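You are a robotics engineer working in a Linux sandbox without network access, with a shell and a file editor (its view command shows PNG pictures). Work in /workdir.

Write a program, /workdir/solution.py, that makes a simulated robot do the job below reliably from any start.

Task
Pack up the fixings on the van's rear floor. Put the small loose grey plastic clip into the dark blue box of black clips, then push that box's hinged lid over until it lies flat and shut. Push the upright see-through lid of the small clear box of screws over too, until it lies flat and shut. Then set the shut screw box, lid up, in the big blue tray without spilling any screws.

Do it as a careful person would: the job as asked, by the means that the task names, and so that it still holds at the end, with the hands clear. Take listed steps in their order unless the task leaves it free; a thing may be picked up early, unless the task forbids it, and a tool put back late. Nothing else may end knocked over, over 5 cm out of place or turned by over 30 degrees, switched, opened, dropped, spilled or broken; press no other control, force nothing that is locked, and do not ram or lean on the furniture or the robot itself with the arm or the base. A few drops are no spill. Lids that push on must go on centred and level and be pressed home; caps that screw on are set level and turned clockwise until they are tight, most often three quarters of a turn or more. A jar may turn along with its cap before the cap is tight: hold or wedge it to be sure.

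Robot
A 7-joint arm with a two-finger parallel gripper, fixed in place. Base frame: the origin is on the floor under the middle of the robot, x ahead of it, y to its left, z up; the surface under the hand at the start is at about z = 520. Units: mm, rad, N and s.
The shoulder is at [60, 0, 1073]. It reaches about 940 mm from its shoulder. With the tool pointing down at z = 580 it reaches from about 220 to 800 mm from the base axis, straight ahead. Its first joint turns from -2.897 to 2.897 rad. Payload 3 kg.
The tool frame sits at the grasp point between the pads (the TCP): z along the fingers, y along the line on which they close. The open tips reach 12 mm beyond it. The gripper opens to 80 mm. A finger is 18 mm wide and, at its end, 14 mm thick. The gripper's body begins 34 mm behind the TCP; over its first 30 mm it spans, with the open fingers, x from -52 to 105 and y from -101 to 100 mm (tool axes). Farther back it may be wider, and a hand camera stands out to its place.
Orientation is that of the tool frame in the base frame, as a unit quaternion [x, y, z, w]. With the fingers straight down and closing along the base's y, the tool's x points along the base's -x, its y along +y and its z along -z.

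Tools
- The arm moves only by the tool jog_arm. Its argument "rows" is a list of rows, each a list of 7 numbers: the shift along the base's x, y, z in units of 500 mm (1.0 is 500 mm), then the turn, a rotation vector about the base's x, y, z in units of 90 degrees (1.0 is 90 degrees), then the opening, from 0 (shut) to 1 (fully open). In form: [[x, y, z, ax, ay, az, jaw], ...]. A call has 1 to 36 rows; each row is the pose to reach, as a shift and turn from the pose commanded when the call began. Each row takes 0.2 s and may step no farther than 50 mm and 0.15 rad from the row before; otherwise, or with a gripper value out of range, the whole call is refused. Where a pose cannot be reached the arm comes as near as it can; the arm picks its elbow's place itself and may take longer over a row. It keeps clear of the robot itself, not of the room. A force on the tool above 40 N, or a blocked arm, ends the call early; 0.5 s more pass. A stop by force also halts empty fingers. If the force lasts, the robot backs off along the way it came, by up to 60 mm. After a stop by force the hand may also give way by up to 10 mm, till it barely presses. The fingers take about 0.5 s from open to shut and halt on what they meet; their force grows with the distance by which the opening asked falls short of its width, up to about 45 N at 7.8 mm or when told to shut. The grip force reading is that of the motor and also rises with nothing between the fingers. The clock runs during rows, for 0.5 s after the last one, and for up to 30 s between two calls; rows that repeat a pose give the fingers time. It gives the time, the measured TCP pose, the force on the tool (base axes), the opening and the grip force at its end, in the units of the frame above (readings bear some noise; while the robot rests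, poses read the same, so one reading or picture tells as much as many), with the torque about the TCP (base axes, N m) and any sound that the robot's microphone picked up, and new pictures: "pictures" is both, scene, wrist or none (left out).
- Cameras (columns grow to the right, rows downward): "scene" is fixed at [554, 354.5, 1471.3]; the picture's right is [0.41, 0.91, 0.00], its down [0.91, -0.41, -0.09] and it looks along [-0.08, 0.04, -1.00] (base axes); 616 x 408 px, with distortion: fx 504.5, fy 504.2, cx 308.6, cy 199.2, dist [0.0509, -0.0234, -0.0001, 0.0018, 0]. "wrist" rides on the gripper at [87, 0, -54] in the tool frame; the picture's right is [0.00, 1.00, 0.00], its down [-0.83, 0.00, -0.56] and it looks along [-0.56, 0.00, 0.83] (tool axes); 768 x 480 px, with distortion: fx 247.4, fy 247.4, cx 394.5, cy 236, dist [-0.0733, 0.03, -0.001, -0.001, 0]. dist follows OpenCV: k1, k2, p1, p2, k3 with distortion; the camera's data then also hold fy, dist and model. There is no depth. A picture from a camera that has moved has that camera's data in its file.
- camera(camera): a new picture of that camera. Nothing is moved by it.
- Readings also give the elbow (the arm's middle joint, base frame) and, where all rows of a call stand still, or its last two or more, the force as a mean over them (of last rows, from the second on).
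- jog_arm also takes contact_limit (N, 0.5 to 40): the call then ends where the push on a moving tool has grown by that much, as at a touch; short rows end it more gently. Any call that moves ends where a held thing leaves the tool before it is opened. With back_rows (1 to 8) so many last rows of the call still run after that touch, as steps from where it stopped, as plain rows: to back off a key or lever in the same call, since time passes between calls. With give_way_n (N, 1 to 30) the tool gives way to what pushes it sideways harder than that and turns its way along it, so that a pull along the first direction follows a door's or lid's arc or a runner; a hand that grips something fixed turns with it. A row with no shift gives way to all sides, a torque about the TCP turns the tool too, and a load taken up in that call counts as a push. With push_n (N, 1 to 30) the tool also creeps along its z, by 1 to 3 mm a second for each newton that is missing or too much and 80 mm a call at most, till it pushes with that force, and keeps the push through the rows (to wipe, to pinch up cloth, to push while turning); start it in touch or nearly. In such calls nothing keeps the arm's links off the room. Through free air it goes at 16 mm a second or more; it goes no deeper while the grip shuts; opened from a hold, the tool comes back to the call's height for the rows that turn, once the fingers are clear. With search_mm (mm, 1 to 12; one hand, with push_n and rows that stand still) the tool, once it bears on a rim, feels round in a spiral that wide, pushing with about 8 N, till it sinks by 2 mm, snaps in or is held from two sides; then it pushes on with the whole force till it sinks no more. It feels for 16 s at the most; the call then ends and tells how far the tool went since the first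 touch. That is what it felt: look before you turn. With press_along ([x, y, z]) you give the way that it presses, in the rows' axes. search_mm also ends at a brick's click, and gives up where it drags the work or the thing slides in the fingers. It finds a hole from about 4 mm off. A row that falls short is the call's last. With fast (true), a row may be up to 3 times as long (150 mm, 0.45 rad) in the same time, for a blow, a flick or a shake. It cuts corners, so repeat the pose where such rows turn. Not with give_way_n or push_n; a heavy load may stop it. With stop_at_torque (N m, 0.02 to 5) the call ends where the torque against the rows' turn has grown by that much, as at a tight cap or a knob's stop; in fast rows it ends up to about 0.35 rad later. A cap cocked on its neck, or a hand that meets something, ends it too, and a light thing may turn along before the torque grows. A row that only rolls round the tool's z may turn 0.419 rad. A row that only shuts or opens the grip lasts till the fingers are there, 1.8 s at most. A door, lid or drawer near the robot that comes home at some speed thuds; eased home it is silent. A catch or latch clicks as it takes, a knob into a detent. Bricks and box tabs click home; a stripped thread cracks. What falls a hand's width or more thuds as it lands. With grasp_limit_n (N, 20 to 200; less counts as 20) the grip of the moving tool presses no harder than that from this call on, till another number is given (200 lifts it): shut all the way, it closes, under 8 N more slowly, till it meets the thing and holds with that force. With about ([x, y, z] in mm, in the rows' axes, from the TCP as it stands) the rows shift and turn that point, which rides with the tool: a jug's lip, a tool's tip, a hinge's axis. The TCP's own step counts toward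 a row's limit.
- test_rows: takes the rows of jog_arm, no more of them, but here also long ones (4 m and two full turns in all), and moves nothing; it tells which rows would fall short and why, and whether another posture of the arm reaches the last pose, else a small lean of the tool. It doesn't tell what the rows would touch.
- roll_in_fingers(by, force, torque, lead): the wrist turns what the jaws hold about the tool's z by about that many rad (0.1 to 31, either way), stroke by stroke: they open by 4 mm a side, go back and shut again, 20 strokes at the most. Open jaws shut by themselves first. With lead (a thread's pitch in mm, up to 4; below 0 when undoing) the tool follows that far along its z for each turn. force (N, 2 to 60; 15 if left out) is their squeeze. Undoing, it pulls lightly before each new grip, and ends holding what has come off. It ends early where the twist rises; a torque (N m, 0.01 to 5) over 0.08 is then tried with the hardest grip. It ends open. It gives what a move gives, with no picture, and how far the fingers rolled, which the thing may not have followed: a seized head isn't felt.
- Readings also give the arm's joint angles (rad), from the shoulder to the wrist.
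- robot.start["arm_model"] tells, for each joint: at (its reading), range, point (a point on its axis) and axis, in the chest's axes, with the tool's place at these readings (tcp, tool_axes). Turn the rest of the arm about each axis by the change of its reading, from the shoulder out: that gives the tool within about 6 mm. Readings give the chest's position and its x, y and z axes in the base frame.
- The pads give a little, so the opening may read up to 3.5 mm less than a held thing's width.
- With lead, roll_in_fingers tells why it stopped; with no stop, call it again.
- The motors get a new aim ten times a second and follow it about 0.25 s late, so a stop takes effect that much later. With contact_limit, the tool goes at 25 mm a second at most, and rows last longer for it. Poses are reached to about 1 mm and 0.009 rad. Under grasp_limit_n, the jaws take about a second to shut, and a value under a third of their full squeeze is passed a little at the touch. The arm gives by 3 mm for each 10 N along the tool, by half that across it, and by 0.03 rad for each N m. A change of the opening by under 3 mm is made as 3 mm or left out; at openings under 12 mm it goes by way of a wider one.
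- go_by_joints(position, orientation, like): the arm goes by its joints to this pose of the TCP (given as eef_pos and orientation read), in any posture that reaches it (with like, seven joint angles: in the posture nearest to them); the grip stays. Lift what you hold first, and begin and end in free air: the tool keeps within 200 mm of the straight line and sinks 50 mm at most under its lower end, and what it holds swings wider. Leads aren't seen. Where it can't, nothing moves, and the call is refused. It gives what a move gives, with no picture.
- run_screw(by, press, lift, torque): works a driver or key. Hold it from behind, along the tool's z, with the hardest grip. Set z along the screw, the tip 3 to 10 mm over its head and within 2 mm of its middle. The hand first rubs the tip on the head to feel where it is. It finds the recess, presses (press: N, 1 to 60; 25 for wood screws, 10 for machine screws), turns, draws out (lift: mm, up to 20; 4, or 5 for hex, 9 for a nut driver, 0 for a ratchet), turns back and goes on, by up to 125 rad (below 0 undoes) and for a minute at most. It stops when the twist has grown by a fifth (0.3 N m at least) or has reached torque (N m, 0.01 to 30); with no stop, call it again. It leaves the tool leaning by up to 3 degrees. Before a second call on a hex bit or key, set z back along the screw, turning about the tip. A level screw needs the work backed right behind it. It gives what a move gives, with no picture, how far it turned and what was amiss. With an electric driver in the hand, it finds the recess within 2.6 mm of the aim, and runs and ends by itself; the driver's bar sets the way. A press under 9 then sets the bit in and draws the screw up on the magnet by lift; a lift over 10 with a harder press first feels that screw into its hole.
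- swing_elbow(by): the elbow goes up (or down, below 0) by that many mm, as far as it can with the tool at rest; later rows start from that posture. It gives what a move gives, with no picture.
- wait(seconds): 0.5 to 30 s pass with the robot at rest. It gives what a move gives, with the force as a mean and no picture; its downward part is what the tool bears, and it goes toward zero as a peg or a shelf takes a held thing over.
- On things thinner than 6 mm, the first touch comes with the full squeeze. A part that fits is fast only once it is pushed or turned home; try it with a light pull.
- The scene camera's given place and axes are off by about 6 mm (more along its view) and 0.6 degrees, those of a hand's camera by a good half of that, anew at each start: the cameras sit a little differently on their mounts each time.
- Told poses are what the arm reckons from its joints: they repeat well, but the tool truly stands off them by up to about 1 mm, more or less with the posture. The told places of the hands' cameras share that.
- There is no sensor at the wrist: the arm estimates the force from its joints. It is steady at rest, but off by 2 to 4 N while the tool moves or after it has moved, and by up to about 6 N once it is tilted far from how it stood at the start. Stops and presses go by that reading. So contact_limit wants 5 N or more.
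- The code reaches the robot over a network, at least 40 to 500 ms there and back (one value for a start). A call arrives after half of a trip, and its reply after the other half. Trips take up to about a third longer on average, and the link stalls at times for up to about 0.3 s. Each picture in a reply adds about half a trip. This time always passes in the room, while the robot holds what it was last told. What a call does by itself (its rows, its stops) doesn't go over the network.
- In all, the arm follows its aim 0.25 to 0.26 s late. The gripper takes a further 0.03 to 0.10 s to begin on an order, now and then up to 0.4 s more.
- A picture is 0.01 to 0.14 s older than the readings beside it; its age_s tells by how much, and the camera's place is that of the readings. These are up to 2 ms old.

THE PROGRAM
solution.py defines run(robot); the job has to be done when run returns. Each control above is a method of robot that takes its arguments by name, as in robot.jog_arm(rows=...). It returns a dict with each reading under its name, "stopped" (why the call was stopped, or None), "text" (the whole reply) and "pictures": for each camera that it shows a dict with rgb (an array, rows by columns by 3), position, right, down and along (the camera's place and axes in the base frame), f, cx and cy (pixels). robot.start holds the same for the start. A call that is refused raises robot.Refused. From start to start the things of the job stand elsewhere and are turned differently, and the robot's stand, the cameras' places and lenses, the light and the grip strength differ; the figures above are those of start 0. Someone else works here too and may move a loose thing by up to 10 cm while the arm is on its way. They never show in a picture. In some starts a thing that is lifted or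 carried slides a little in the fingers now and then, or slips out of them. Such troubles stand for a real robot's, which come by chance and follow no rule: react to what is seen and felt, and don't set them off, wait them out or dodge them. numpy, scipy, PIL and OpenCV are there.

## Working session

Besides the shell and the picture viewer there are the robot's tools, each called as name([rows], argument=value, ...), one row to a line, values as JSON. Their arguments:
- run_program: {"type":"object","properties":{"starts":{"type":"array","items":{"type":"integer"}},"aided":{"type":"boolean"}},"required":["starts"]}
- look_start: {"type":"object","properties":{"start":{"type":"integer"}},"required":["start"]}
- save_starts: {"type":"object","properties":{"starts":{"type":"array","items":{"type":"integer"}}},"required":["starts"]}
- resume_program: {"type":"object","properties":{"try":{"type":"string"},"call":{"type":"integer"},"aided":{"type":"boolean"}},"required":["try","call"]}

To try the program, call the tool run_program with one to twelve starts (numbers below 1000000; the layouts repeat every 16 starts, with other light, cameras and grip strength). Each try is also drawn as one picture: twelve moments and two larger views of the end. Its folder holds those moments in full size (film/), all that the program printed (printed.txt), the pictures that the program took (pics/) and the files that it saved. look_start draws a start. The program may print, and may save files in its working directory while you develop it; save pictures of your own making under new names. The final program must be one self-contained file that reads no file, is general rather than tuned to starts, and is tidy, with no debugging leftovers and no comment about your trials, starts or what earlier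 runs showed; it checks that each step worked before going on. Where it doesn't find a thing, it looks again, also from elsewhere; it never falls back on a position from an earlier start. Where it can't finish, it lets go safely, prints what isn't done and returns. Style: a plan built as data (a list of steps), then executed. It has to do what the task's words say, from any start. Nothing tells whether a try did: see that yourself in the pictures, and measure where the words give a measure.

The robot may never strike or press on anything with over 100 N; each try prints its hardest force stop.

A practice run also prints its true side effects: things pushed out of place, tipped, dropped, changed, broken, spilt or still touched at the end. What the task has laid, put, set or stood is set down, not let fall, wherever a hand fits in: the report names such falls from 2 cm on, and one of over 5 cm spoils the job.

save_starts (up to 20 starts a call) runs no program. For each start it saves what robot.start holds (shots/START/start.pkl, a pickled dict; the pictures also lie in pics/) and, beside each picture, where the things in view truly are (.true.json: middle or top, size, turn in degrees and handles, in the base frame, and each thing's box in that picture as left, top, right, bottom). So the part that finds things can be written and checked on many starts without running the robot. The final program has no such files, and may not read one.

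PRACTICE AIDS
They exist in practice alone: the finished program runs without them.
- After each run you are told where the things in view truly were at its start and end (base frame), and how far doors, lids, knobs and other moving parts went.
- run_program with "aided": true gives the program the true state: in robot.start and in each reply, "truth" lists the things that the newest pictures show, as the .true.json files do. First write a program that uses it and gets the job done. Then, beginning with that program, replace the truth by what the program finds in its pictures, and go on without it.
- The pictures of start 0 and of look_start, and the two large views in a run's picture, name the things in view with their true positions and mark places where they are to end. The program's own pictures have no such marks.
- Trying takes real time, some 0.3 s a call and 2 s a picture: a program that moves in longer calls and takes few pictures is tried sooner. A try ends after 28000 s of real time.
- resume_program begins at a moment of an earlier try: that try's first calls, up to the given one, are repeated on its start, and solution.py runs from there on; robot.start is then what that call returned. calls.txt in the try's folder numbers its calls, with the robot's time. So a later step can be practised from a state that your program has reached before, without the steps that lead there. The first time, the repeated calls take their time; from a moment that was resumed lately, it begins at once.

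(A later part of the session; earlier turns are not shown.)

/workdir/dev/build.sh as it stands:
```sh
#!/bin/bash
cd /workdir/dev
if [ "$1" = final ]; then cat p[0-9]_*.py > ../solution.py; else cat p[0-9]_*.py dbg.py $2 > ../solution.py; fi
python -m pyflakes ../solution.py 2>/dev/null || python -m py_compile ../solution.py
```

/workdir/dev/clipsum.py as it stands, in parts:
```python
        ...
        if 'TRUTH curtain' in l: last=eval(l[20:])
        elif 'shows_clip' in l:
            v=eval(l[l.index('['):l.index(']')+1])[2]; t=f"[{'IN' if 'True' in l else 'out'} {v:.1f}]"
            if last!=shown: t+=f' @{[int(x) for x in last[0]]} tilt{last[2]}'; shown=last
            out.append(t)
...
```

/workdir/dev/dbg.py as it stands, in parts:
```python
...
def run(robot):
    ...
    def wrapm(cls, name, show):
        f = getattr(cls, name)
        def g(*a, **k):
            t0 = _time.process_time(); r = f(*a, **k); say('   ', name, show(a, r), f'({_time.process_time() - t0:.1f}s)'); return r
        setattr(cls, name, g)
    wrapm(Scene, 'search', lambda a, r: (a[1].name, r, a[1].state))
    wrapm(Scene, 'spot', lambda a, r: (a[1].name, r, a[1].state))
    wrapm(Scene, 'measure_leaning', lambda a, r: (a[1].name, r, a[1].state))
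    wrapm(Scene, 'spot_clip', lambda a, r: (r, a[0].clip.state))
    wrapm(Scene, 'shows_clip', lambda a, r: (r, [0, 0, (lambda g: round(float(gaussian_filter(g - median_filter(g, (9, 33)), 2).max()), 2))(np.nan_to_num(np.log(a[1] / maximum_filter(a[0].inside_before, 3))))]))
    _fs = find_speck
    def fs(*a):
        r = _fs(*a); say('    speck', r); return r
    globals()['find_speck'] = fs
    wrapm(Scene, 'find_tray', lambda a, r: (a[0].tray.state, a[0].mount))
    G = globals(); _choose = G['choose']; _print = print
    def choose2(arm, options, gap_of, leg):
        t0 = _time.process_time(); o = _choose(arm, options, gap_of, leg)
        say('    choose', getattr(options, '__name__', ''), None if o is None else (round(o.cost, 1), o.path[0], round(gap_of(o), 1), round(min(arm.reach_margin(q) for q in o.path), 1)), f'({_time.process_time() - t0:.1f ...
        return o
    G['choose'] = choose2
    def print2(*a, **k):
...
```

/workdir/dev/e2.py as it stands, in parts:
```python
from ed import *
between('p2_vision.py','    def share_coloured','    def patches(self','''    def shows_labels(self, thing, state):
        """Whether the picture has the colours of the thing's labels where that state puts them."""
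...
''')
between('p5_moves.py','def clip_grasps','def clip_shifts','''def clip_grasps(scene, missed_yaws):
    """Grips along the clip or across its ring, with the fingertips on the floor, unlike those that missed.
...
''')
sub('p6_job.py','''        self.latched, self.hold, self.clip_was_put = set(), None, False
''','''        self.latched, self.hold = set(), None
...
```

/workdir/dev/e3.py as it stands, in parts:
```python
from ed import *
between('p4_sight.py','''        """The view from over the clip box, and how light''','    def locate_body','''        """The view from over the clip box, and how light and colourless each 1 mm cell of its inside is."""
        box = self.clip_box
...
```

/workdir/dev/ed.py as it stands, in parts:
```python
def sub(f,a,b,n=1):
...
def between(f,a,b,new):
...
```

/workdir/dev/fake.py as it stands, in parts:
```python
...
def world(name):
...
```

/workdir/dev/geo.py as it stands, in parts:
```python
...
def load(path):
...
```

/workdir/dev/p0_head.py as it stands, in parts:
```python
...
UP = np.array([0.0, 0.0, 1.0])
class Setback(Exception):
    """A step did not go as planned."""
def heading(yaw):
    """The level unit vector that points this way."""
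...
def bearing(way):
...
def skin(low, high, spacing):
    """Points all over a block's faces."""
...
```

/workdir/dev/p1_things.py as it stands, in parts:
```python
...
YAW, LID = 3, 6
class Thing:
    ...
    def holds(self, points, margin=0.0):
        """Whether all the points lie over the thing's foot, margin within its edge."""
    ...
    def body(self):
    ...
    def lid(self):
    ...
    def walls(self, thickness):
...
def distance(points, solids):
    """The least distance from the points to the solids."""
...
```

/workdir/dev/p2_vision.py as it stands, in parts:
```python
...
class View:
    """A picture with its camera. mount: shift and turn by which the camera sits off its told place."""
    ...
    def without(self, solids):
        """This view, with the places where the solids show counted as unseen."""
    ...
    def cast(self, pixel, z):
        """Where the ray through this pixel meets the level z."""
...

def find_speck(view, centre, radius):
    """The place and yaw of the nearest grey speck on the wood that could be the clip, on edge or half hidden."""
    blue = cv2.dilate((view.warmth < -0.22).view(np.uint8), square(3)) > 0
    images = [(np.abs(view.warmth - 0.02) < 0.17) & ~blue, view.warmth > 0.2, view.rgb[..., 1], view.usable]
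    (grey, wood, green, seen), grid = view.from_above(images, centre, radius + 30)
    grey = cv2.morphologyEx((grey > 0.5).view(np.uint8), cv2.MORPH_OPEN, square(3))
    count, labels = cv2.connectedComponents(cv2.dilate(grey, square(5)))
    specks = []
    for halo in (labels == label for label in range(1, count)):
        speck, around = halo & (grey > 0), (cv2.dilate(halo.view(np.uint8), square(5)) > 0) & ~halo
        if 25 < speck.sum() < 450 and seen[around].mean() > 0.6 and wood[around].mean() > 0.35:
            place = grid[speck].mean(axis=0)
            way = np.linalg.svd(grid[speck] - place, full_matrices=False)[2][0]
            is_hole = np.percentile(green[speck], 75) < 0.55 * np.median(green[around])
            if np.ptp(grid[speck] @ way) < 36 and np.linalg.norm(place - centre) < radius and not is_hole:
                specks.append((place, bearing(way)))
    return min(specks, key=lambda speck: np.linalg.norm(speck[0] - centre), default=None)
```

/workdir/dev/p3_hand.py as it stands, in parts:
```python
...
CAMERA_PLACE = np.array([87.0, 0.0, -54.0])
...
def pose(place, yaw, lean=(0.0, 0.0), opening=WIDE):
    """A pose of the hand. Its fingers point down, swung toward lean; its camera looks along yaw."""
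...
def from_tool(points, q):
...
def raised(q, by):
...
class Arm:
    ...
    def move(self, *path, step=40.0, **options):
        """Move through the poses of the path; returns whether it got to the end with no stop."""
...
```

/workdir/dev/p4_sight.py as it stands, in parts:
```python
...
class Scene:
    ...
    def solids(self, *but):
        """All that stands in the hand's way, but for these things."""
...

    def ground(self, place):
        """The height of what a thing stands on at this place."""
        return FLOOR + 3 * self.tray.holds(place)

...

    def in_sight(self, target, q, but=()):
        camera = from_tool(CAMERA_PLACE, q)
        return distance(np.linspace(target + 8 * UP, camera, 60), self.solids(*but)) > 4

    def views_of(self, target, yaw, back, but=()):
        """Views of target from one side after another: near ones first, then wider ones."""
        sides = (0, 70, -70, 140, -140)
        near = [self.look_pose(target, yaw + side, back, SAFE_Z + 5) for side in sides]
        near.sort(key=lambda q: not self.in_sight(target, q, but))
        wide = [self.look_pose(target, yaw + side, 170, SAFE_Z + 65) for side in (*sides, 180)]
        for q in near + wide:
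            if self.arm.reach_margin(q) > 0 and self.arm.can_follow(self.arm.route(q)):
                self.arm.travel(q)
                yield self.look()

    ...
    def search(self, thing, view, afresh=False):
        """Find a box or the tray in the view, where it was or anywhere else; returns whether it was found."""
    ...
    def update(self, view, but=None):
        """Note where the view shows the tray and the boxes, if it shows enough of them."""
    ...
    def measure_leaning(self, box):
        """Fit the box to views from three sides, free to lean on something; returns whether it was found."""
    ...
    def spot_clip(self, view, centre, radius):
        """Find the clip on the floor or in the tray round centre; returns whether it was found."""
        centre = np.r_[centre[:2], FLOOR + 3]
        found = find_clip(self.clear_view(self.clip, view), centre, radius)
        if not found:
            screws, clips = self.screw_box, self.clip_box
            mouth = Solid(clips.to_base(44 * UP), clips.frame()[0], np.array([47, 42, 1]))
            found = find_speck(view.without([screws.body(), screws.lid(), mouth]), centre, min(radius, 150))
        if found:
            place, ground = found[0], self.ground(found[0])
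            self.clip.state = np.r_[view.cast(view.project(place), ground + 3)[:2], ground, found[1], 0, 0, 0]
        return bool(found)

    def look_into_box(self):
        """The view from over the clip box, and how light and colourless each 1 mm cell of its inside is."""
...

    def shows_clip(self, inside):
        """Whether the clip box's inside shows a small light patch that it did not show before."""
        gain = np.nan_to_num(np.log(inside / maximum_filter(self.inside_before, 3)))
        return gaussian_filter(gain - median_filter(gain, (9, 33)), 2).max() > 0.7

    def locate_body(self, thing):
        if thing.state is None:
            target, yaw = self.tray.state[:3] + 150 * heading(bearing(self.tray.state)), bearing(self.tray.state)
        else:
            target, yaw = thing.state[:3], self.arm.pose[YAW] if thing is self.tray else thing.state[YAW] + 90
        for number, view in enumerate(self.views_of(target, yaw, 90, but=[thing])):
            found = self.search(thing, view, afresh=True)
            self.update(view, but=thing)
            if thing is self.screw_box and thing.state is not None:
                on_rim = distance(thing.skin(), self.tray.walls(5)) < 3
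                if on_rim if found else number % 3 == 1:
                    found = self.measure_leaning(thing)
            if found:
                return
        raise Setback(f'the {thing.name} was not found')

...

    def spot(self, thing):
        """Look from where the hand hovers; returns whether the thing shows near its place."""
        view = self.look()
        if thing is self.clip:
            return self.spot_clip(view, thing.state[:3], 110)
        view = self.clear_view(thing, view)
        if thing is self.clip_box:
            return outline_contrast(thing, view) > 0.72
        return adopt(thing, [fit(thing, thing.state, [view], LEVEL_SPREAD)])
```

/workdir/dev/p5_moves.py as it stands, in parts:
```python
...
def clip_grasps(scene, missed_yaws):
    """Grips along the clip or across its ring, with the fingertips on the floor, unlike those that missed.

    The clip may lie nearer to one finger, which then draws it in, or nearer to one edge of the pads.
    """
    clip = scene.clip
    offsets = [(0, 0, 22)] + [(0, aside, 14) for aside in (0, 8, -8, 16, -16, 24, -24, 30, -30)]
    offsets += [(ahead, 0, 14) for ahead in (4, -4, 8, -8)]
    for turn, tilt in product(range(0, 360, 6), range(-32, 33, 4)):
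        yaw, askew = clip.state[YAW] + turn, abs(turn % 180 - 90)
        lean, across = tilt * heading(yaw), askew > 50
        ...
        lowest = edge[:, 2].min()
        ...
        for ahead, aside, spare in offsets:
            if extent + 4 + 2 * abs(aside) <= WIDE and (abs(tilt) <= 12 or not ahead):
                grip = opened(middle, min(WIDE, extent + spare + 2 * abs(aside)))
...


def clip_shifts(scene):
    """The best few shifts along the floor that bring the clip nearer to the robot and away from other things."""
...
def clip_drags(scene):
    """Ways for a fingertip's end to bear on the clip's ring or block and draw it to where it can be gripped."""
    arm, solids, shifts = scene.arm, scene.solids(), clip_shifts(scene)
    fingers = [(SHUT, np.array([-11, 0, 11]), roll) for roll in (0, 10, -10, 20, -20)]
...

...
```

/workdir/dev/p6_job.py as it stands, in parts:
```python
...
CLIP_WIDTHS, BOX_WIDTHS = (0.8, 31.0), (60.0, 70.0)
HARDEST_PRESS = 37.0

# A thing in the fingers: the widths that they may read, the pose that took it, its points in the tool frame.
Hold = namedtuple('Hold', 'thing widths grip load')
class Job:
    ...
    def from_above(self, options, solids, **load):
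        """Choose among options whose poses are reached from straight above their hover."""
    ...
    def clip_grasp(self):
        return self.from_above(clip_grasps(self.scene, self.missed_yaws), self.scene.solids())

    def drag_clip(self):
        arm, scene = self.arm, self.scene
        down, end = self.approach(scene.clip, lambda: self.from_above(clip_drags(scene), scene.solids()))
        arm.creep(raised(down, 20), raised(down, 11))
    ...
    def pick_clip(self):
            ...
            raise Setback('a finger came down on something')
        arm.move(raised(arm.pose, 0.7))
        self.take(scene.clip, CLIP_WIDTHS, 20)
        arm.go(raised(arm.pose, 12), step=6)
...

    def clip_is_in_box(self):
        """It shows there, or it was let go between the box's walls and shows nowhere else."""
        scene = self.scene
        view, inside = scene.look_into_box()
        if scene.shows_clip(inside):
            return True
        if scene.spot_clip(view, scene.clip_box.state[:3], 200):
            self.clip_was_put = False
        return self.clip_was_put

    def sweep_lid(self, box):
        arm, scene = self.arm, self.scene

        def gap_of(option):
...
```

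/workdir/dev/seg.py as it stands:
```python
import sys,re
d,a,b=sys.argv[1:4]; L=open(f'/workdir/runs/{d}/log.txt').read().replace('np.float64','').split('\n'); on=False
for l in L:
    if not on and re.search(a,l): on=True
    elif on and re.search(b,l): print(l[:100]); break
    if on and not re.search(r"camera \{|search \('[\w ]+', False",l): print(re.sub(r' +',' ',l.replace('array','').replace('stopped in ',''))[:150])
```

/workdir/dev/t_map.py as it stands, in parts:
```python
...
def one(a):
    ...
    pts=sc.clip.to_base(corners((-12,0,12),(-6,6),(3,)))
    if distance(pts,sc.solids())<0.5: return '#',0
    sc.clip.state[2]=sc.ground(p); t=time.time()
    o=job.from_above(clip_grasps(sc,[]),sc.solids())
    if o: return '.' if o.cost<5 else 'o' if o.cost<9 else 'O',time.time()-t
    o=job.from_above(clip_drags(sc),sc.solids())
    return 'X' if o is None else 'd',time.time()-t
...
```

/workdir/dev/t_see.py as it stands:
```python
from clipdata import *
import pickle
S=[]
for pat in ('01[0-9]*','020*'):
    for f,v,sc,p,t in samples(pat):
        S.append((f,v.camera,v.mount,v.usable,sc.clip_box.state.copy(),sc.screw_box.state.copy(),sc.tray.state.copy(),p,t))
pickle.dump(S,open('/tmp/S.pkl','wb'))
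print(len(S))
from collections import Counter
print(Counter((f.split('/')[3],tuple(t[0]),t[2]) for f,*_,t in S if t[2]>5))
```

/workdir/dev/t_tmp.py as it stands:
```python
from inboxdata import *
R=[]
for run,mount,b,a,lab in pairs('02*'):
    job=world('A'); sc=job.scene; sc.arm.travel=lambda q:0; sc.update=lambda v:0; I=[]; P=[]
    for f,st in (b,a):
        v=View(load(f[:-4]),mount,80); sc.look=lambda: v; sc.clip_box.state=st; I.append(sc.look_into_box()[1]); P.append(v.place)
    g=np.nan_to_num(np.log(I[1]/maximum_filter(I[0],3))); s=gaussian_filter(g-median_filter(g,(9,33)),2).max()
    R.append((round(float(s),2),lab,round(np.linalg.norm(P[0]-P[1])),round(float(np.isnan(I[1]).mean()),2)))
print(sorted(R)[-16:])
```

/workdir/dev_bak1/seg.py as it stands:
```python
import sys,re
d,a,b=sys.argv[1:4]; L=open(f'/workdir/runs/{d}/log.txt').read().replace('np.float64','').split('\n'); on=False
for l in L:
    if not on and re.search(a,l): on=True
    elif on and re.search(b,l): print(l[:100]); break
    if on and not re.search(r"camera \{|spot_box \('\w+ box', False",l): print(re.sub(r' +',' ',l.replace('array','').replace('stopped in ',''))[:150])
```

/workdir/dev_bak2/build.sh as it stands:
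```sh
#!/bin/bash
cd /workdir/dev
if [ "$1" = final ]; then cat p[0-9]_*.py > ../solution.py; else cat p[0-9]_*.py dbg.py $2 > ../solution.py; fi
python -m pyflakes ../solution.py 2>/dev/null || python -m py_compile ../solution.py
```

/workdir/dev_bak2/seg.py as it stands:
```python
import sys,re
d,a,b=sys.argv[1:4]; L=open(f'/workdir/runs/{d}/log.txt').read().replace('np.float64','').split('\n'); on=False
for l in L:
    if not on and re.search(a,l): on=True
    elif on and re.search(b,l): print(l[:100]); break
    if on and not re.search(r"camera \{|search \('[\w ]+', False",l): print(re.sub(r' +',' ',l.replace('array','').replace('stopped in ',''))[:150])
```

```bash
cd /workdir/dev; cat > e4.py <<'E'
from ed import *
sub('p4_sight.py',"(9, 33)), 2).max() > 0.7","(9, 33)), 2, mode='constant').max() > 0.68")
sub('dbg.py',"(9, 33)), 2).max()","(9, 33)), 2, mode='constant').max()")
sub('t_tmp.py',"(9,33)),2).max()","(9,33)),2,mode='constant').max()")
sub('p2_vision.py','''def find_speck(view, centre, radius):
    """The place and yaw of the nearest grey speck on the wood that could be the clip, on edge or half hidden."""''','''def find_specks(view, centre, radius):
    """The places and yaws of grey specks on the wood that could be the clip, on edge or half hidden."""''')
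sub('p2_vision.py','''    return min(specks, key=lambda speck: np.linalg.norm(speck[0] - centre), default=None)''','''    return sorted(specks, key=lambda speck: np.linalg.norm(speck[0] - centre))''')
between('p4_sight.py','        if not found:\n            screws','        if found:\n            place','''        if not found:
            specks = find_specks(view.without([self.screw_box.body(), self.screw_box.lid()]), centre, min(radius, 150))
            found = next((speck for speck in specks if self.sight_gap(speck[0], view.place) > 0.5), None)
''')
between('p4_sight.py','    def in_sight','    def views_of','''    def sight_gap(self, target, camera, but=()):
        """How near the line of sight comes to anything."""
        return distance(np.linspace(target, camera, 100), self.solids(*but))

''')
sub('p4_sight.py','near.sort(key=lambda q: not self.in_sight(target, q, but))','near.sort(key=lambda q: self.sight_gap(target + 8 * UP, from_tool(CAMERA_PLACE, q), but) < 4)')
sub('dbg.py','''    _fs = find_speck
''','''    _fs = find_specks
''')
sub('dbg.py',"globals()['find_speck']","globals()['find_specks']")
E
python e4.py; python t_tmp.py;  python t_see.py >/dev/null; cat > t_spk.py <<'E'
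from clipdata import *
import pickle
from collections import Counter
S=pickle.load(open('/tmp/S.pkl','rb'))
import lib
C=Counter()
for f,cam,mount,us,cb,sb,tr,p,t in S:
    v=View(cam,mount); v.usable=us
    if not mount.any() or p[2]>560 or v.place[2]>820: continue
    job=world('A'); sc=job.scene; sc.clip_box.state,sc.screw_box.state,sc.tray.state=cb.copy(),sb.copy(),tr.copy()
    inbox=sc.clip_box.holds(p)
    centre=np.r_[v.cast([394,140],523)[:2],523]
    sp=find_specks(v.without([sc.screw_box.body(),sc.screw_box.lid()]),centre,150)
    for pl,yaw in sp:
        ok=sc.sight_gap(pl,v.place)>.5; true=np.linalg.norm((pl-p)[:2])<16
        C[(true,ok)]+=1
        if ok!=true: print(f[14:],pl[:2].round(),p,'true' if true else 'FALSE',round(sc.sight_gap(pl,v.place),1))
print(C)
E
python t_spk.py
```

```text
[(0.4, False, 2, 0.0), (0.41, False, 1, 0.0), (0.41, False, 1, 0.0), (0.41, False, 3, 0.0), (0.44, False, 1, 0.0), (0.45, False, 2, 0.0), (0.8, True, 1, 0.0), (0.89, True, 1, 0.0), (0.89, True, 1, 0.0), (0.94, False, 31, 0.0), (0.94, True, 1, 0.0), (0.96, True, 2, 0.0), (1.01, False, 12, 0.0), (1.03, True, 1, 0.0), (1.06, True, 1, 0.0), (1.07, True, 1, 0.0)]
012_start4/pics/018_wrist.png [764. 323.] [688. 405. 523.] FALSE 3.7
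017_start17/pics/119_wrist.png [ 771. -115.] [835. -22. 523.] FALSE 5.4
017_start17/pics/132_wrist.png [ 770. -115.] [835. -22. 523.] FALSE 4.9
Counter({(np.True_, np.True_): 197, (np.False_, np.False_): 58, (np.False_, np.True_): 3})
```

```bash
cd /workdir/dev; (echo "DROPS={'clip':5,'screw box':0}; RANGE={'clip':(0.05,.75)}; PLAN[2:]=[]; PLAN[1]=PLAN[1]._replace(tries=14)"; cat x_drop.py) > x_tmp.py; ./build.sh dbg x_tmp.py
```

```text
(no output)
```

run_program(starts=[3,17,6,20], aided=true)

```text
start 3: the program ran to its end; ended at 324 s after 162 calls; force stops 0; side effects: none; picture: runs/022_start3/film.png
truly, at the start (base frame, mm): curtain clip middle [617.0, 476.0, 523.0], turned -45.0 degrees; clip box middle [665.0, 354.0, 543.0], turned -45.0 degrees; clip box lid middle [709.0, 399.0, 612.0], turned to 110.0 degrees (shut 0.0, open 110.0); screw box lid middle [538.0, 625.0, 585.0], turned to 90.0 degrees (shut 0.0, open 150.0); screw box middle [545.0, 591.0, 535.0], turned 12.0 degrees; bonded parts tray top [403.0, 460.0, 523.0], turned -45.0 degrees; insulating tape middle [679.0, 170.0, 529.0], turned -45.0 degrees; trim clip middle [667.0, 317.0, 534.0], turned -45.0 degrees; trim clip middle [646.0, 335.0, 534.0], turned -45.0 degrees
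truly, at the end (base frame, mm): curtain clip middle [661.0, 331.0, 529.0], turned -47.0 degrees; clip box middle [665.0, 354.0, 543.0], turned -45.0 degrees; clip box lid middle [709.0, 399.0, 612.0], turned to 110.0 degrees (shut 0.0, open 110.0); screw box lid middle [538.0, 625.0, 585.0], turned to 90.0 degrees (shut 0.0, open 150.0); screw box middle [545.0, 591.0, 535.0], turned 12.0 degrees; bonded parts tray top [407.0, 463.0, 523.0], turned -44.0 degrees; trim clip middle [684.0, 369.0, 534.0], turned -45.0 degrees; trim clip middle [701.0, 352.0, 534.0], turned -45.0 degrees; trim clip middle [662.0, 391.0, 534.0], turned -45.0 degrees; trim clip middle [663.0, 357.0, 534.0], turned -44.0 degrees; trim clip middle [684.0, 336.0, 534.0], turned -45.0 degrees; trim clip middle [646.0, 372.0, 534.0], turned -45.0 degrees; trim clip middle [645.0, 335.0, 534.0], turned -45.0 degrees; trim clip middle [667.0, 316.0, 534.0], turned -45.0 degrees; trim clip middle [626.0, 355.0, 534.0], turned -45.0 degrees; screw middle [585.0, 579.0, 545.0], turned 10.0 degrees
truly, parts that move: clip box lid turns from 0 (shut) to 110 (open) degrees: 110 at the start, 110 to 110 on the way, 110 at the end; screw box lid turns from 0 (shut) to 150 (open) degrees: 90 at the start, 90 to 90 on the way, 90 at the end
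Setback at "put the clip into the clip box": practice drop at 0.11
Setback at "put the clip into the clip box": practice drop at 0.50
Setback at "put the clip into the clip box": practice drop at 0.10
Setback at "put the clip into the clip box": practice drop at 0.40
Setback at "put the clip into the clip box": practice drop at 0.43

start 17: the program ran to its end; ended at 177 s after 114 calls; force stops 0; side effects: none; picture: runs/022_start17/film.png
truly, at the start (base frame, mm): curtain clip middle [773.0, 0.0, 523.0], turned -90.0 degrees; clip box middle [720.0, -120.0, 543.0], turned -90.0 degrees; clip box lid middle [784.0, -120.0, 612.0], turned to 110.0 degrees (shut 0.0, open 110.0); screw box lid middle [822.0, 161.0, 585.0], turned to 90.0 degrees (shut 0.0, open 150.0); screw box middle [803.0, 132.0, 535.0], turned -33.0 degrees; bonded parts tray top [610.0, 140.0, 523.0], turned -90.0 degrees
truly, at the end (base frame, mm): curtain clip middle [849.0, -58.0, 523.0], turned -84.0 degrees; clip box middle [720.0, -120.0, 543.0], turned -90.0 degrees; clip box lid middle [784.0, -120.0, 612.0], turned to 110.0 degrees (shut 0.0, open 110.0); screw box lid middle [822.0, 161.0, 585.0], turned to 90.0 degrees (shut 0.0, open 150.0); screw box middle [803.0, 132.0, 535.0], turned -33.0 degrees; bonded parts tray top [610.0, 140.0, 523.0], turned -90.0 degrees; trim clip middle [745.0, -91.0, 534.0], turned -90.0 degrees; trim clip middle [745.0, -123.0, 534.0], turned -90.0 degrees; trim clip middle [720.0, -94.0, 534.0], turned -90.0 degrees; trim clip middle [744.0, -147.0, 534.0], turned -90.0 degrees; trim clip middle [720.0, -117.0, 534.0], turned -90.0 degrees; screw middle [823.0, 96.0, 545.0], turned -35.0 degrees; screw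 middle [828.0, 99.0, 539.0], turned -122.0 degrees; screw middle [830.0, 106.0, 545.0], turned 148.0 degrees; trim clip middle [694.0, -92.0, 534.0], turned -90.0 degrees; screw middle [823.0, 96.0, 533.0], turned -29.0 degrees
truly, parts that move: clip box lid turns from 0 (shut) to 110 (open) degrees: 110 at the start, 110 to 110 on the way, 110 at the end; screw box lid turns from 0 (shut) to 150 (open) degrees: 90 at the start, 90 to 90 on the way, 90 at the end
Setback at "put the clip into the clip box": practice drop at 0.13
Setback at "put the clip into the clip box": the hand cannot get at the clip
Setback at "put the clip into the clip box": the hand cannot get at the clip
Setback at "put the clip into the clip box": the hand cannot get at the clip
Setback at "put the clip into the clip box": the hand cannot get at the clip
Setback at "put the clip into the clip box": the hand cannot get at the clip
Setback at "put the clip into the clip box": the hand cannot get at the clip
Setback at "put the clip into the clip box": the hand cannot get at the clip
Setback at "put the clip into the clip box": the hand cannot get at the clip
Setback at "put the clip into the clip box": the hand cannot get at the clip
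Setback at "put the clip into the clip box": the hand cannot get at the clip
Setback at "put the clip into the clip box": the hand cannot get at the clip
Setback at "put the clip into the clip box": the hand cannot get at the clip
Setback at "put the clip into the clip box": the hand cannot get at the clip
Not done: put the clip into the clip box

start 6: the program ran to its end; ended at 484 s after 262 calls; force stops 0; side effects: none; picture: runs/022_start6/film.png
truly, at the start (base frame, mm): curtain clip middle [653.0, 441.0, 523.0], turned -45.0 degrees; clip box middle [700.0, 318.0, 543.0], turned -45.0 degrees; clip box lid middle [745.0, 363.0, 612.0], turned to 110.0 degrees (shut 0.0, open 110.0); screw box lid middle [573.0, 589.0, 585.0], turned to 90.0 degrees (shut 0.0, open 150.0); screw box middle [580.0, 555.0, 535.0], turned 12.0 degrees; bonded parts tray top [438.0, 424.0, 523.0], turned -45.0 degrees; insulating tape middle [714.0, 135.0, 529.0], turned -45.0 degrees
truly, at the end (base frame, mm): curtain clip middle [657.0, 354.0, 523.0], turned -135.0 degrees; clip box middle [706.0, 313.0, 543.0], turned -43.0 degrees; clip box lid middle [750.0, 360.0, 612.0], turned to 110.0 degrees (shut 0.0, open 110.0); screw box lid middle [573.0, 589.0, 585.0], turned to 90.0 degrees (shut 0.0, open 150.0); screw box middle [580.0, 555.0, 535.0], turned 12.0 degrees; bonded parts tray top [438.0, 424.0, 523.0], turned -45.0 degrees; trim clip middle [722.0, 331.0, 534.0], turned -43.0 degrees; trim clip middle [700.0, 353.0, 534.0], turned -43.0 degrees; trim clip middle [740.0, 314.0, 534.0], turned -44.0 degrees; trim clip middle [701.0, 318.0, 534.0], turned -43.0 degrees; trim clip middle [684.0, 334.0, 534.0], turned -43.0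 degrees; trim clip middle [723.0, 298.0, 534.0], turned -44.0 degrees; trim clip middle [685.0, 297.0, 534.0], turned -43.0 degrees; trim clip middle [665.0, 316.0, 534.0], turned -43.0 degrees; trim clip middle [706.0, 278.0, 534.0], turned -43.0 degrees; screw middle [620.0, 544.0, 545.0], turned 10.0 degrees
truly, parts that move: clip box lid turns from 0 (shut) to 110 (open) degrees: 110 at the start, 110 to 110 on the way, 110 at the end; screw box lid turns from 0 (shut) to 150 (open) degrees: 90 at the start, 90 to 90 on the way, 90 at the end
Setback at "put the clip into the clip box": the clip is not between the fingers
Setback at "put the clip into the clip box": practice drop at 0.22
Setback at "put the clip into the clip box": practice drop at 0.47
Setback at "put the clip into the clip box": practice drop at 0.15
Setback at "put the clip into the clip box": practice drop at 0.36
Setback at "put the clip into the clip box": the arm was stopped (stopped in row 2: the held thing left the tool; the commanded pose is now the measured one)
Setback at "put the clip into the clip box": the arm was stopped (stopped in row 2: the held thing left the tool; the commanded pose is now the measured one)
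Setback at "put the clip into the clip box": the arm was stopped (stopped in row 2: the held thing left the tool; the commanded pose is now the measured one)
Setback at "put the clip into the clip box": the arm was stopped (stopped in row 1: the held thing left the tool; the commanded pose is now the measured one)
Setback at "put the clip into the clip box": the arm was stopped (stopped in row 2: the held thing left the tool; the commanded pose is now the measured one)
Setback at "put the clip into the clip box": the clip is not between the fingers
Setback at "put the clip into the clip box": the arm was stopped (stopped in row 2: the held thing left the tool; the commanded pose is now the measured one)
Setback at "put the clip into the clip box": the check failed
Setback at "put the clip into the clip box": the check failed
Not done: put the clip into the clip box

start 20: the program ran to its end; ended at 283 s after 157 calls; force stops 0; side effects: none; picture: runs/022_start20/film.png
truly, at the start (base frame, mm): curtain clip middle [688.0, 406.0, 523.0], turned -45.0 degrees; clip box middle [735.0, 283.0, 543.0], turned -45.0 degrees; clip box lid middle [780.0, 328.0, 612.0], turned to 110.0 degrees (shut 0.0, open 110.0); screw box lid middle [608.0, 554.0, 585.0], turned to 90.0 degrees (shut 0.0, open 150.0); screw box middle [616.0, 520.0, 535.0], turned 12.0 degrees; bonded parts tray top [474.0, 389.0, 523.0], turned -45.0 degrees; bonded parts tray middle [474.0, 389.0, 535.0], turned -45.0 degrees; screw middle [584.0, 493.0, 545.0], turned -164.0 degrees; screw middle [581.0, 506.0, 545.0], turned -174.0 degrees; screw middle [578.0, 519.0, 545.0], turned -174.0 degrees; screw middle [576.0, 532.0, 545.0], turned 8.0 degrees; screw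 middle [608.0, 498.0, 545.0], turned -163.0 degrees; screw middle [605.0, 511.0, 545.0], turned 7.0 degrees; screw middle [602.0, 524.0, 545.0], turned 12.0 degrees; screw middle [613.0, 505.0, 539.0], turned 104.0 degrees; screw middle [600.0, 537.0, 545.0], turned 17.0 degrees
truly, at the end (base frame, mm): curtain clip middle [703.0, 280.0, 528.0], turned -46.0 degrees; clip box middle [735.0, 283.0, 543.0], turned -45.0 degrees; clip box lid middle [780.0, 328.0, 612.0], turned to 110.0 degrees (shut 0.0, open 110.0); screw box lid middle [608.0, 554.0, 585.0], turned to 90.0 degrees (shut 0.0, open 150.0); screw box middle [616.0, 520.0, 535.0], turned 12.0 degrees; bonded parts tray top [470.0, 392.0, 523.0], turned -44.0 degrees; trim clip middle [754.0, 299.0, 534.0], turned -45.0 degrees; trim clip middle [732.0, 321.0, 534.0], turned -45.0 degrees; trim clip middle [772.0, 281.0, 534.0], turned -45.0 degrees; trim clip middle [733.0, 285.0, 534.0], turned -45.0 degrees; trim clip middle [716.0, 301.0, 534.0], turned -45.0 degrees; trim clip middle [755.0, 265.0, 534.0], turned -45.0 degrees; trim clip middle [717.0, 263.0, 534.0], turned -46.0 degrees; trim clip middle [697.0, 284.0, 534.0], turned -45.0 degrees; trim clip middle [737.0, 246.0, 534.0], turned -45.0 degrees; screw middle [656.0, 509.0, 545.0], turned 10.0 degrees
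truly, parts that move: clip box lid turns from 0 (shut) to 110 (open) degrees: 110 at the start, 110 to 110 on the way, 110 at the end; screw box lid turns from 0 (shut) to 150 (open) degrees: 90 at the start, 90 to 90 on the way, 90 at the end
Setback at "put the clip into the clip box": practice drop at 0.72
Setback at "put the clip into the clip box": practice drop at 0.33
Setback at "put the clip into the clip box": practice drop at 0.48
Setback at "put the clip into the clip box": practice drop at 0.66
Setback at "put the clip into the clip box": practice drop at 0.21
```

```bash
cd /workdir/dev; python clipsum.py 022
```

```text
== 022_start3 grip24.9 DROP
    [out 0.3] @[625, 459, 522] tilt170 grip24.4 DROP
    [out 0.3] @[584, 455, 523] tilt0 nograsp drag drag drag drag grip24.6 DROP
    [out 0.3] @[592, 479, 523] tilt0 grip24.6 DROP
    [out 0.4] @[607, 437, 522] tilt170 grip25.8 DROP
    [out 0.3] @[622, 412, 522] tilt170 grip24.9 [IN 1.5] @[661, 331, 529] tilt7 DONE
== 022_start6 grip0.0 <the clip is not between the fingers>
    [out 0.3] @[571, 456, 523] tilt0 grip11.1 DROP
    [out 0.3] @[572, 455, 523] tilt0 grip11.1 DROP
    [out 0.4] @[632, 417, 522] tilt170 grip12.2 DROP
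    [out 0.4] @[631, 414, 522] tilt170 grip12.5 DROP
    [out 0.3] @[649, 357, 523] tilt0 grip12.5 <the arm was stopped (stopped in row 2: the held th>
    [out 0.4] grip12.5 <the arm was stopped (stopped in row 2: the held th>
    [out 0.3] @[650, 359, 523] tilt0 grip12.5 <the arm was stopped (stopped in row 2: the held th>
    [out 0.4] @[653, 359, 523] tilt0 grip12.7 <the arm was stopped (stopped in row 1: the held th>
    [out 0.5] @[649, 363, 523] tilt0 grip12.5 <the arm was stopped (stopped in row 2: the held th>
    [out 0.3] @[651, 363, 523] tilt0 grip0.0 stopped in row 2: the held thing left the tool <the clip is not between the fingers>
    [out 0.4] @[655, 359, 523] tilt0 grip12.2 <the arm was stopped (stopped in row 2: the held th>
    [IN 0.7] @[657, 354, 523] tilt0 [out 0.6] <the check failed>
    [IN 0.7] [out 0.7] <the check failed>
    <## Not done: put the clip into the clip box>
   
== 022_start17 grip24.8 DROP
    [out 0.3] @[774, 0, 523] tilt0 nograsp <the hand cannot get at the clip>
    [out 0.4] @[849, -58, 523] tilt0 nograsp nodrag <the hand cannot get at the clip>
    [out 0.5] nograsp nodrag <the hand cannot get at the clip>
    [out 0.5] nograsp nodrag <the hand cannot get at the clip>
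    [out 0.5] nograsp nodrag <the hand cannot get at the clip>
    [out 0.4] nograsp nodrag <the hand cannot get at the clip>
    [out 0.4] nograsp nodrag <the hand cannot get at the clip>
    [out 0.3] nograsp nodrag <the hand cannot get at the clip>
    [out 0.4] nograsp nodrag <the hand cannot get at the clip>
    [out 0.2] nograsp nodrag <the hand cannot get at the clip>
    [out 0.4] nograsp nodrag <the hand cannot get at the clip>
    [out 0.4] nograsp nodrag <the hand cannot get at the clip>
    [out 0.3] nograsp nodrag <the hand cannot get at the clip>
    <## Not done: put the clip into the clip box>
   
== 022_start20 grip25.4 DROP
    [out 0.4] @[690, 373, 522] tilt170 grip12.7 DROP
    [out 0.4] @[667, 334, 523] tilt0 grip25.0 DROP
    [out 0.4] @[644, 387, 522] tilt170 grip12.9 DROP
    [out 0.4] @[647, 332, 523] tilt0 grip12.4 DROP
    [out 0.4] @[648, 341, 523] tilt0 grip12.5 [IN 0.8] @[703, 280, 528] tilt164 DONE
```

```bash
cd /workdir/dev; python seg.py 022_start6 'practice drop at 0.36' 'NOTHING' | grep -v "search (\|speck\|shows_clip" | cut -c1-135 | head -64
```

```text
## Setback at "put the clip into the clip box": practice drop at 0.36
 117 t205 jog1 [651.5 390.6 591.7] F [-0.7 0.7 0.1] w 27.4 
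 118 t207 jog4 [651.5 390.7 591.7] F [-1.2 0.7 -0.3] w 41.4 
 119 t209 jog7 [651. 390.1 694.2] F [-1.3 0.3 -0.2] w 41.4 
 120 t211 jog9 [747.4 368. 695.2] F [0.6 0.3 0.3] w 79.9 
 spot_clip (True, ([644.7, 360.1, 520. , 22.5, 0. , 0. , 0. ])) (1.4s)
 123 t215 jog4 [670.9 386.1 700. ] F [ 0.6 0.7 -0.5] w 79.9 
 spot_clip (True, ([647.8, 359.1, 520. , 3. , 0. , 0. , 0. ])) (0.7s)
 choose clip_grasps ((8.7), ([636.8, 362.4, 533.5, -27. , 7.1, -3.6, 39.1]), (2.8), (43.5)) (4.9s)
 choose clip_grasps ((8.7), ([636.8, 362.4, 533.5, -27. , 7.1, -3.6, 39.1]), (2.8), (43.5)) (5.0s)
 127 t230 jog15 [636.7 362.5 573.4] F [-0.9 -0.2 0.2] w 39.2 
 spot_clip (True, ([647.8, 358.1, 520. , 0. , 0. , 0. , 0. ])) (0.6s)
 spot ('clip', True, ([647.8, 358.1, 520. , 0. , 0. , 0. , 0. ])) (0.6s)
 129 t233 jog9 {'contact': 12} [636.8 361.8 540.9] F [-1.5 0.8 0.1] w 39.2 
 130 t236 jog14 {'contact': 5} [637.4 361.5 533.7] F [-1. 1. 0.3] w 39.1 row 11: TOUCH 
 131 t237 jog1 [637.3 361.6 533.7] F [-1.1 0.8 0.3] w 39.2 
 132 t239 jog4 {'grasp_l': 20} [636.8 361.1 534.1] F [-1.2 0.6 0.5] w 12.5 
 133 t240 jog2 [636.8 361. 544.9] F [-0.8 -0.1 0.1] w 0.0 row 2: the held thing left the tool 
## Setback at "put the clip into the clip box": the arm was stopped (row 2: the held thing left the tool; the commanded pose is now the
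 134 t241 jog1 [637. 361. 544.9] F [-0.9 0. 0.5] w 0.0 
 135 t242 jog4 [637. 361. 544.9] F [-0.9 0. 0.5] w 14.0 
 136 t245 jog11 [636.7 360.7 694.7] F [-0.4 0.7 0.4] w 14.0 
 137 t248 jog12 [747.3 367.1 695.4] F [0.4 0.6 1.3] w 79.9 
 spot_clip (True, ([642.7, 360.3, 520. , 156.3, 0. , 0. , 0. ])) (1.5s)
 140 t252 jog5 [668.4 387.1 700.5] F [-0.2 0.1 -0.6] w 79.9 
 spot_clip (True, ([646.7, 359.3, 520. , 351. , 0. , 0. , 0. ])) (0.7s)
 choose clip_grasps ((12.0), ([637.5, 364.2, 534. , 141. , 9.3, -7.6, 39.1]), (9.1), (40.8)) (4.7s)
 choose clip_grasps ((12.0), ([637.5, 364.2, 534. , 141. , 9.3, -7.6, 39.1]), (9.1), (40.8)) (4.9s)
 144 t267 jog18 [638.7 363.9 573.6] F [-0.8 0.9 -0.3] w 39.1 
 spot_clip (False, ([646.7, 359.3, 520. , 351. , 0. , 0. , 0. ])) (0.7s)
 spot ('clip', False, ([646.7, 359.3, 520. , 351. , 0. , 0. , 0. ])) (0.7s)
 147 t270 jog7 [617.4 382.3 699.7] F [0. 0.7 0.1] w 79.7 
 spot_clip (True, ([646.7, 360.3, 520. , 15. , 0. , 0. , 0. ])) (0.6s)
 choose clip_grasps ((10.6), ([641.9, 365.1, 534. , 135. , 8.5, -8.5, 43.5]), (6.9), (35.1)) (4.6s)
 150 t278 jog7 [641.1 365.2 574.2] F [-0.4 0.6 1. ] w 43.5 
 spot_clip (False, ([646.7, 360.3, 520. , 15. , 0. , 0. , 0. ])) (0.7s)
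 spot ('clip', False, ([646.7, 360.3, 520. , 15. , 0. , 0. , 0. ])) (0.7s)
 153 t281 jog7 [621.5 387.2 700.2] F [-0.7 0.5 -0.3] w 79.7 
 spot_clip (True, ([646.7, 360.3, 520. , 15. , 0. , 0. , 0. ])) (0.7s)
 155 t284 jog7 [641.7 365.2 574.4] F [-1.9 0.6 -0.9] w 43.4 
 156 t287 jog10 {'contact': 12} [642.5 364.6 540.2] F [-1.6 0.4 0.3] w 43.4 
 157 t289 jog13 {'contact': 5} [642.4 364.9 534.2] F [-1.3 0.3 0.7] w 43.4 row 10: TOUCH 
 158 t290 jog1 [642.4 364.9 534.2] F [-1.2 0.4 0.3] w 43.4 
 159 t292 jog4 {'grasp_l': 20} [642.3 364.8 534.7] F [-1.9 0.5 0.6] w 12.5 
 TRUTH curtain clip ([650.0, 359.0, 523.0], -117.0, 0)
 160 t294 jog2 [642.4 364.5 544.2] F [-1.3 0.5 -0.7] w 0.0 row 2: the held thing left the tool 
## Setback at "put the clip into the clip box": the arm was stopped (row 2: the held thing left the tool; the commanded pose is now the
 161 t294 jog1 [642.4 364.5 544.3] F [-1.1 0.3 -0.7] w 0.0 
 162 t296 jog4 [642.4 364.6 544.3] F [-1.2 0.4 -0.8] w 14.0 
 163 t299 jog11 [642.4 364.3 694.8] F [-1.1 1. 0.5] w 14.0 
 164 t302 jog15 [746.4 367.1 695.6] F [-1.3 0.3 0.4] w 79.9 
 spot_clip (True, ([649.6, 367.8, 520. , 24. , 0. , 0. , 0. ])) (1.5s)
 167 t306 jog4 [676.2 394.3 700.5] F [-0.8 0.8 0.3] w 79.9 
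 spot_clip (True, ([649.6, 361.8, 520. , 333. , 0. , 0. , 0. ])) (0.7s)
 choose clip_grasps ((7.3), ([646.2, 363.4, 533.5, -39. , 6.2, -5. , 41.1]), (3.5), (33.7)) (4.2s)
 choose clip_grasps ((7.3), ([646.2, 363.4, 533.5, -39. , 6.2, -5. , 41.1]), (3.5), (33.7)) (3.9s)
 171 t320 jog17 [646.3 363.6 572.8] F [-0.5 0.6 0.1] w 41.2 
 spot_clip (True, ([649.6, 361.8, 520. , 342. , 0. , 0. , 0. ])) (0.7s)
 spot ('clip', True, ([649.6, 361.8, 520. , 342. , 0. , 0. , 0. ])) (0.7s)
 173 t323 jog9 {'contact': 12} [646. 362.6 540.2] F [-1. 0.4 -0.1] w 41.2 
 174 t326 jog13 {'contact': 5} [646.2 363.7 533.5] F [-0.5 0.8 0.8] w 41.2 row 11: TOUCH 
 175 t326 jog1 [646. 362.6 534.7] F [ 0.1 0.9 -0.3] w 41.2 
 176 t329 jog4 {'grasp_l': 20} [645.9 362.6 534.7] F [ 0.3 0.7 -0.3] w 12.5 
 TRUTH curtain clip ([653.0, 359.0, 523.0], -111.0, 0)
```

```bash
cd /workdir/dev; for s in 3 20; do grep -B4 "TRUTH bonded" ../runs/022_start$s/log.txt | tail -n +6| sed 's/np.float64//g; s/array//g; s/  */ /g' | cut -c1-150 | tail -14; echo ======; done; python seg.py 022_start3 'practice drop at 0.50' 'grasp_l' | grep  "choose\|TRUTH\|spot_clip" | cut -c1-135 | head -50
```

```text
======
======
 spot_clip (True, ([583.5, 453.9, 520. , 102. , 0. , 0. , 0. ])) (1.2s)
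 spot_clip (True, ([584.5, 454.9, 520. , 102. , 0. , 0. , 0. ])) (0.6s)
 choose clip_grasps None (4.4s)
 choose clip_drags ((1.7), ([537.2, 451.6, 538.3, 105. , -0. , 0. , 80. ]), (15.0), (42.4)) (5.1s)
 spot_clip (True, ([585.7, 459.3, 520. , 108.6, 0. , 0. , 0. ])) (0.6s)
 choose clip_drags ((1.5), ([542.2, 441.4, 538.3, 105. , -0. , 0. , 80. ]), (11.8), (45.1)) (5.2s)
 spot_clip (False, ([585.7, 459.3, 520. , 108.6, 0. , 0. , 0. ])) (0.6s)
 spot_clip (True, ([584.7, 454.3, 520. , 102. , 0. , 0. , 0. ])) (0.6s)
 choose clip_drags ((1.5), ([537.5, 450.9, 538.3, 105. , -0. , 0. , 80. ]), (14.9), (42.6)) (4.9s)
 spot_clip (True, ([585.9, 458.9, 520. , 107.8, 0. , 0. , 0. ])) (0.7s)
 choose clip_drags ((1.5), ([542.3, 441.1, 538.3, 105. , -0. , 0. , 80. ]), (11.9), (45.2)) (5.2s)
 spot_clip (True, ([586.3, 457.3, 520. , 102.5, 0. , 0. , 0. ])) (0.6s)
 TRUTH curtain clip ([595.0, 465.0, 523.0], 14.0, 0)
 spot_clip (True, ([595.3, 465.3, 520. , 105. , 0. , 0. , 0. ])) (0.7s)
 choose clip_grasps ((4.9), ([591.4, 480.8, 533.5, 15. , 7.7, 2.1, 72. ]), (2.9), (20.3)) (4.1s)
 choose clip_grasps ((4.9), ([591.4, 480.8, 533.5, 15. , 7.7, 2.1, 72. ]), (2.9), (20.3)) (3.8s)
 spot_clip (True, ([597.3, 465.3, 520. , 93. , 0. , 0. , 0. ])) (0.6s)
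```

```bash
cd /workdir/dev; for s in 3 20; do grep "search ('tray', True\|practice\|find_tray" ../runs/022_start$s/log.txt | sed 's/np.float64//g; s/array//g; s/  */ /g' | sed -E "s/.*\(\[([-0-9. ]+), ([-0-9. ]+), 520. , ([-0-9. ]+),.*/(\1,\2,\3)/; s/.*practice.*/DROP/" | tr '\n' ' '; echo; done; python seg.py 022_start3 'practice drop at 0.50' 'practice drop at 0.10' | grep -v "search (\|speck\|spot\|choose clip_dr" | cut -c1-120 | sed -n '12,50p'
```

```text
(403.5,459.8,135.3) (401.9,459.8,135.3) (403.5,458.8,135.3) DROP (401.7,459.7,135.2) (403.6,458.8,135.4) DROP (401.7,459.5,135.3) (403.5,458.9,135.3) (403.3,458.5,135.4) (407.4,462.2,136.2) DROP (406. ,463. ,136.1) (407.7,462.4,136.1) DROP (406.2,462.7,136.1) (407.6,462.2,136.1) DROP (406. ,463. ,136.1) (407.3,462.4,136.1) (406.5,463. ,136. ) (406. ,462.9,136.1) 
(473.4,389.7,134.7) (472.8,392.9,134.6) (472.9,391.1,134.7) DROP (472.6,392.6,134.7) (473.5,391. ,134.7) DROP (472.6,392.8,134.6) (473.5,391.2,134.7) DROP (472.9,392.6,134.7) (473.1,390.9,134.7) (473.3,390.7,134.7) DROP (472.5,392.8,134.7) (473.3,390.9,134.7) DROP (468.6,395.8,135.5) (469.5,394. ,135.6) (470. ,394.2,135.4) (468.7,395.9,135.5) 
 65 t132 jog6 [538.3 450.6 579.3] F [ 0.3 -1. 0.3] w 79.8 
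 68 t141 jog7 [541.3 441.1 576.6] F [0.8 0.2 0.9] w 79.8 
 70 t145 jog8 {'contact': 12} [543.1 439.9 549.9] F [ 0.4 1.2 -0.6] w 79.8 
 71 t149 jog18 {'contact': 5} [544. 440.1 536.6] F [ 0.5 -0.7 -0.4] w 79.8 row 17: TOUCH 
 72 t151 jog6 {'contact': 12} [558.1 451.5 536. ] F [-0.9 -3.1 4.9] w 79.8 
 TRUTH curtain clip ([595.0, 465.0, 523.0], 14.0, 0)
 73 t152 jog2 [557.7 451.7 564.4] F [-1.5 -1. 0.2] w 79.8 
 75 t155 jog7 [576.8 492.7 700. ] F [-0.1 -0.5 -0.1] w 79.8 
 choose clip_grasps ((4.9), ([591.4, 480.8, 533.5, 15. , 7.7, 2.1, 72. ]), (2.9), (20.3)) (4.1s)
 choose clip_grasps ((4.9), ([591.4, 480.8, 533.5, 15. , 7.7, 2.1, 72. ]), (2.9), (20.3)) (3.8s)
 79 t170 jog18 [591.5 481.9 574.1] F [-0.3 -0.4 -0.2] w 73.7 
 81 t174 jog10 {'contact': 12} [593. 480.3 539.3] F [0.1 1.4 0.3] w 73.7 
 82 t176 jog12 {'contact': 5} [592.7 480.6 533.3] F [-1.7 -1.6 -0.1] w 73.7 row 9: TOUCH 
 83 t177 jog1 [592.7 480.6 533.3] F [-1.8 -1.6 -0.2] w 73.7 
 84 t181 jog4 {'grasp_l': 20} [592.8 480.5 534.2] F [-1.9 -0.3 -1.2] w 24.6 
 TRUTH curtain clip ([592.0, 480.0, 523.0], 15.0, 0)
 85 t182 jog2 [593. 480.4 546. ] F [-0.3 -0.3 -1.3] w 24.6 
 TRUTH curtain clip ([592.0, 480.0, 535.0], 15.0, 0)
 choose clip_releases ((0.3), ([657.7, 345.9, 561.3, 45.4, 0. , 0. , 36.6]), (7.8), (43.1)) (0.1s)
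 88 t184 jog2 [592.8 480.1 568.2] F [-1.7 0.2 -1.6] w 24.6 
 TRUTH curtain clip ([592.0, 480.0, 557.0], 15.0, 0)
 89 t185 jog3 [593. 480.2 568.4] F [-1.7 0.5 -1. ] w 39.7 
 TRUTH curtain clip ([592.0, 479.0, 523.0], 16.0, 0)
## Setback at "put the clip into the clip box": practice drop at 0.10
```

```bash
cd /workdir/dev; cat > e5.py <<'E'
from ed import *
sub('p5_moves.py','(abs(tilt) <= 12 or not ahead)','abs(tilt * ahead) <= 16')
sub('p6_job.py','''        arm.move(raised(arm.pose, 0.7))
''','')
sub('p4_sight.py','''    def ground(self, place):''','''    def solids_round_clip(self):
        """No finger may come down in the tray unless the clip lies there."""
        return self.solids() + ([] if self.tray.holds(self.clip.state[:3]) else [self.tray.body()])

    def ground(self, place):''')
sub('p6_job.py','clip_grasps(self.scene, self.missed_yaws), self.scene.solids())','clip_grasps(self.scene, self.missed_yaws), self.scene.solids_round_clip())')
sub('p6_job.py','self.from_above(clip_drags(scene), scene.solids()))','self.from_above(clip_drags(scene), scene.solids_round_clip()))')
sub('p5_moves.py','arm, solids, shifts = scene.arm, scene.solids(), clip_shifts(scene)','arm, solids, shifts = scene.arm, scene.solids_round_clip(), clip_shifts(scene)')
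between('p4_sight.py','    def shows_clip','    def locate_body','''    def sign_of_clip(self, inside):
        """How much lighter than before the lightest small patch in the clip box has become (as a logarithm)."""
        gain = np.nan_to_num(np.log(inside / maximum_filter(self.inside_before, 3)))
        return gaussian_filter(gain - median_filter(gain, (9, 33)), 2, mode='constant').max()

''')
between('p4_sight.py','    def locate_body','    def spot(self','''    def seek_body(self, thing):
        if thing.state is None:
            target, yaw = self.tray.state[:3] + 150 * heading(bearing(self.tray.state)), bearing(self.tray.state)
        else:
            target, yaw = thing.state[:3], self.arm.pose[YAW] if thing is self.tray else thing.state[YAW] + 90
        for number, view in enumerate(self.views_of(target, yaw, 90, but=[thing])):
            found = self.search(thing, view, afresh=True)
            self.update(view, but=thing)
            if thing is self.screw_box and thing.state is not None:
                on_rim = distance(thing.skin(), self.tray.walls(5)) < 3
                if on_rim if found else number % 3 == 1:
                    found = self.measure_leaning(thing)
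            if found:
                return True
        return False

    def seek_clip(self):
        known = self.clip.state is not None
        target = self.clip.state[:3] if known else np.mean([box.state[:3] for box in self.boxes], axis=0)
        for view in self.views_of(target, self.arm.pose[YAW], 50):
            self.update(view)
            if self.spot_clip(view, target, 130) or self.spot_clip(view, target, 280):
                return True
        return False

    def locate(self, thing):
        """Look for the thing from above, from as many sides as it takes."""
        if not (self.seek_clip() if thing is self.clip else self.seek_body(thing)):
            raise Setback(f'the {thing.name} was not found')

''')
between('p6_job.py','    def clip_is_in_box','    def sweep_lid','''    def clip_is_in_box(self):
        """It shows there plainly; or it was let go there or shows there faintly, and shows nowhere else."""
        scene = self.scene
        view, inside = scene.look_into_box()
        sign = scene.sign_of_clip(inside)
        if sign > PLAIN_SIGN:
            return True
        if self.clip_was_put and not scene.spot_clip(view, scene.clip_box.state[:3], 200):
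            return True
        self.clip_was_put = False
        return sign > FAINT_SIGN and not scene.seek_clip()

''')
sub('p6_job.py','HARDEST_PRESS = 37.0\n','HARDEST_PRESS = 37.0\nFAINT_SIGN, PLAIN_SIGN = 0.55, 1.1\n')
between('dbg.py',"    wrapm(Scene, 'shows_clip'","    _fs =","""    wrapm(Scene, 'sign_of_clip', lambda a, r: round(float(r), 2))
""")
sub('clipsum.py',"""        elif 'shows_clip' in l:
            v=eval(l[l.index('['):l.index(']')+1])[2]; t=f"[{'IN' if 'True' in l else 'out'} {v:.1f}]"
""","""        elif 'sign_of_clip' in l:
            t=f"[{l.split()[1]}]"
""")
sub('t_map.py','sc.solids())\n    if o','sc.solids_round_clip())\n    if o')
sub('t_map.py','clip_drags(sc),sc.solids())','clip_drags(sc),sc.solids_round_clip())')
E
python e5.py; cat > x_box.py <<'E'
DROPS={'clip':0,'screw box':2}; RANGE={'screw box':(0.25,.8)}
E
cat x_box.py x_drop.py > x_tmp.py; ./build.sh dbg x_tmp.py
```

```text
(no output)
```

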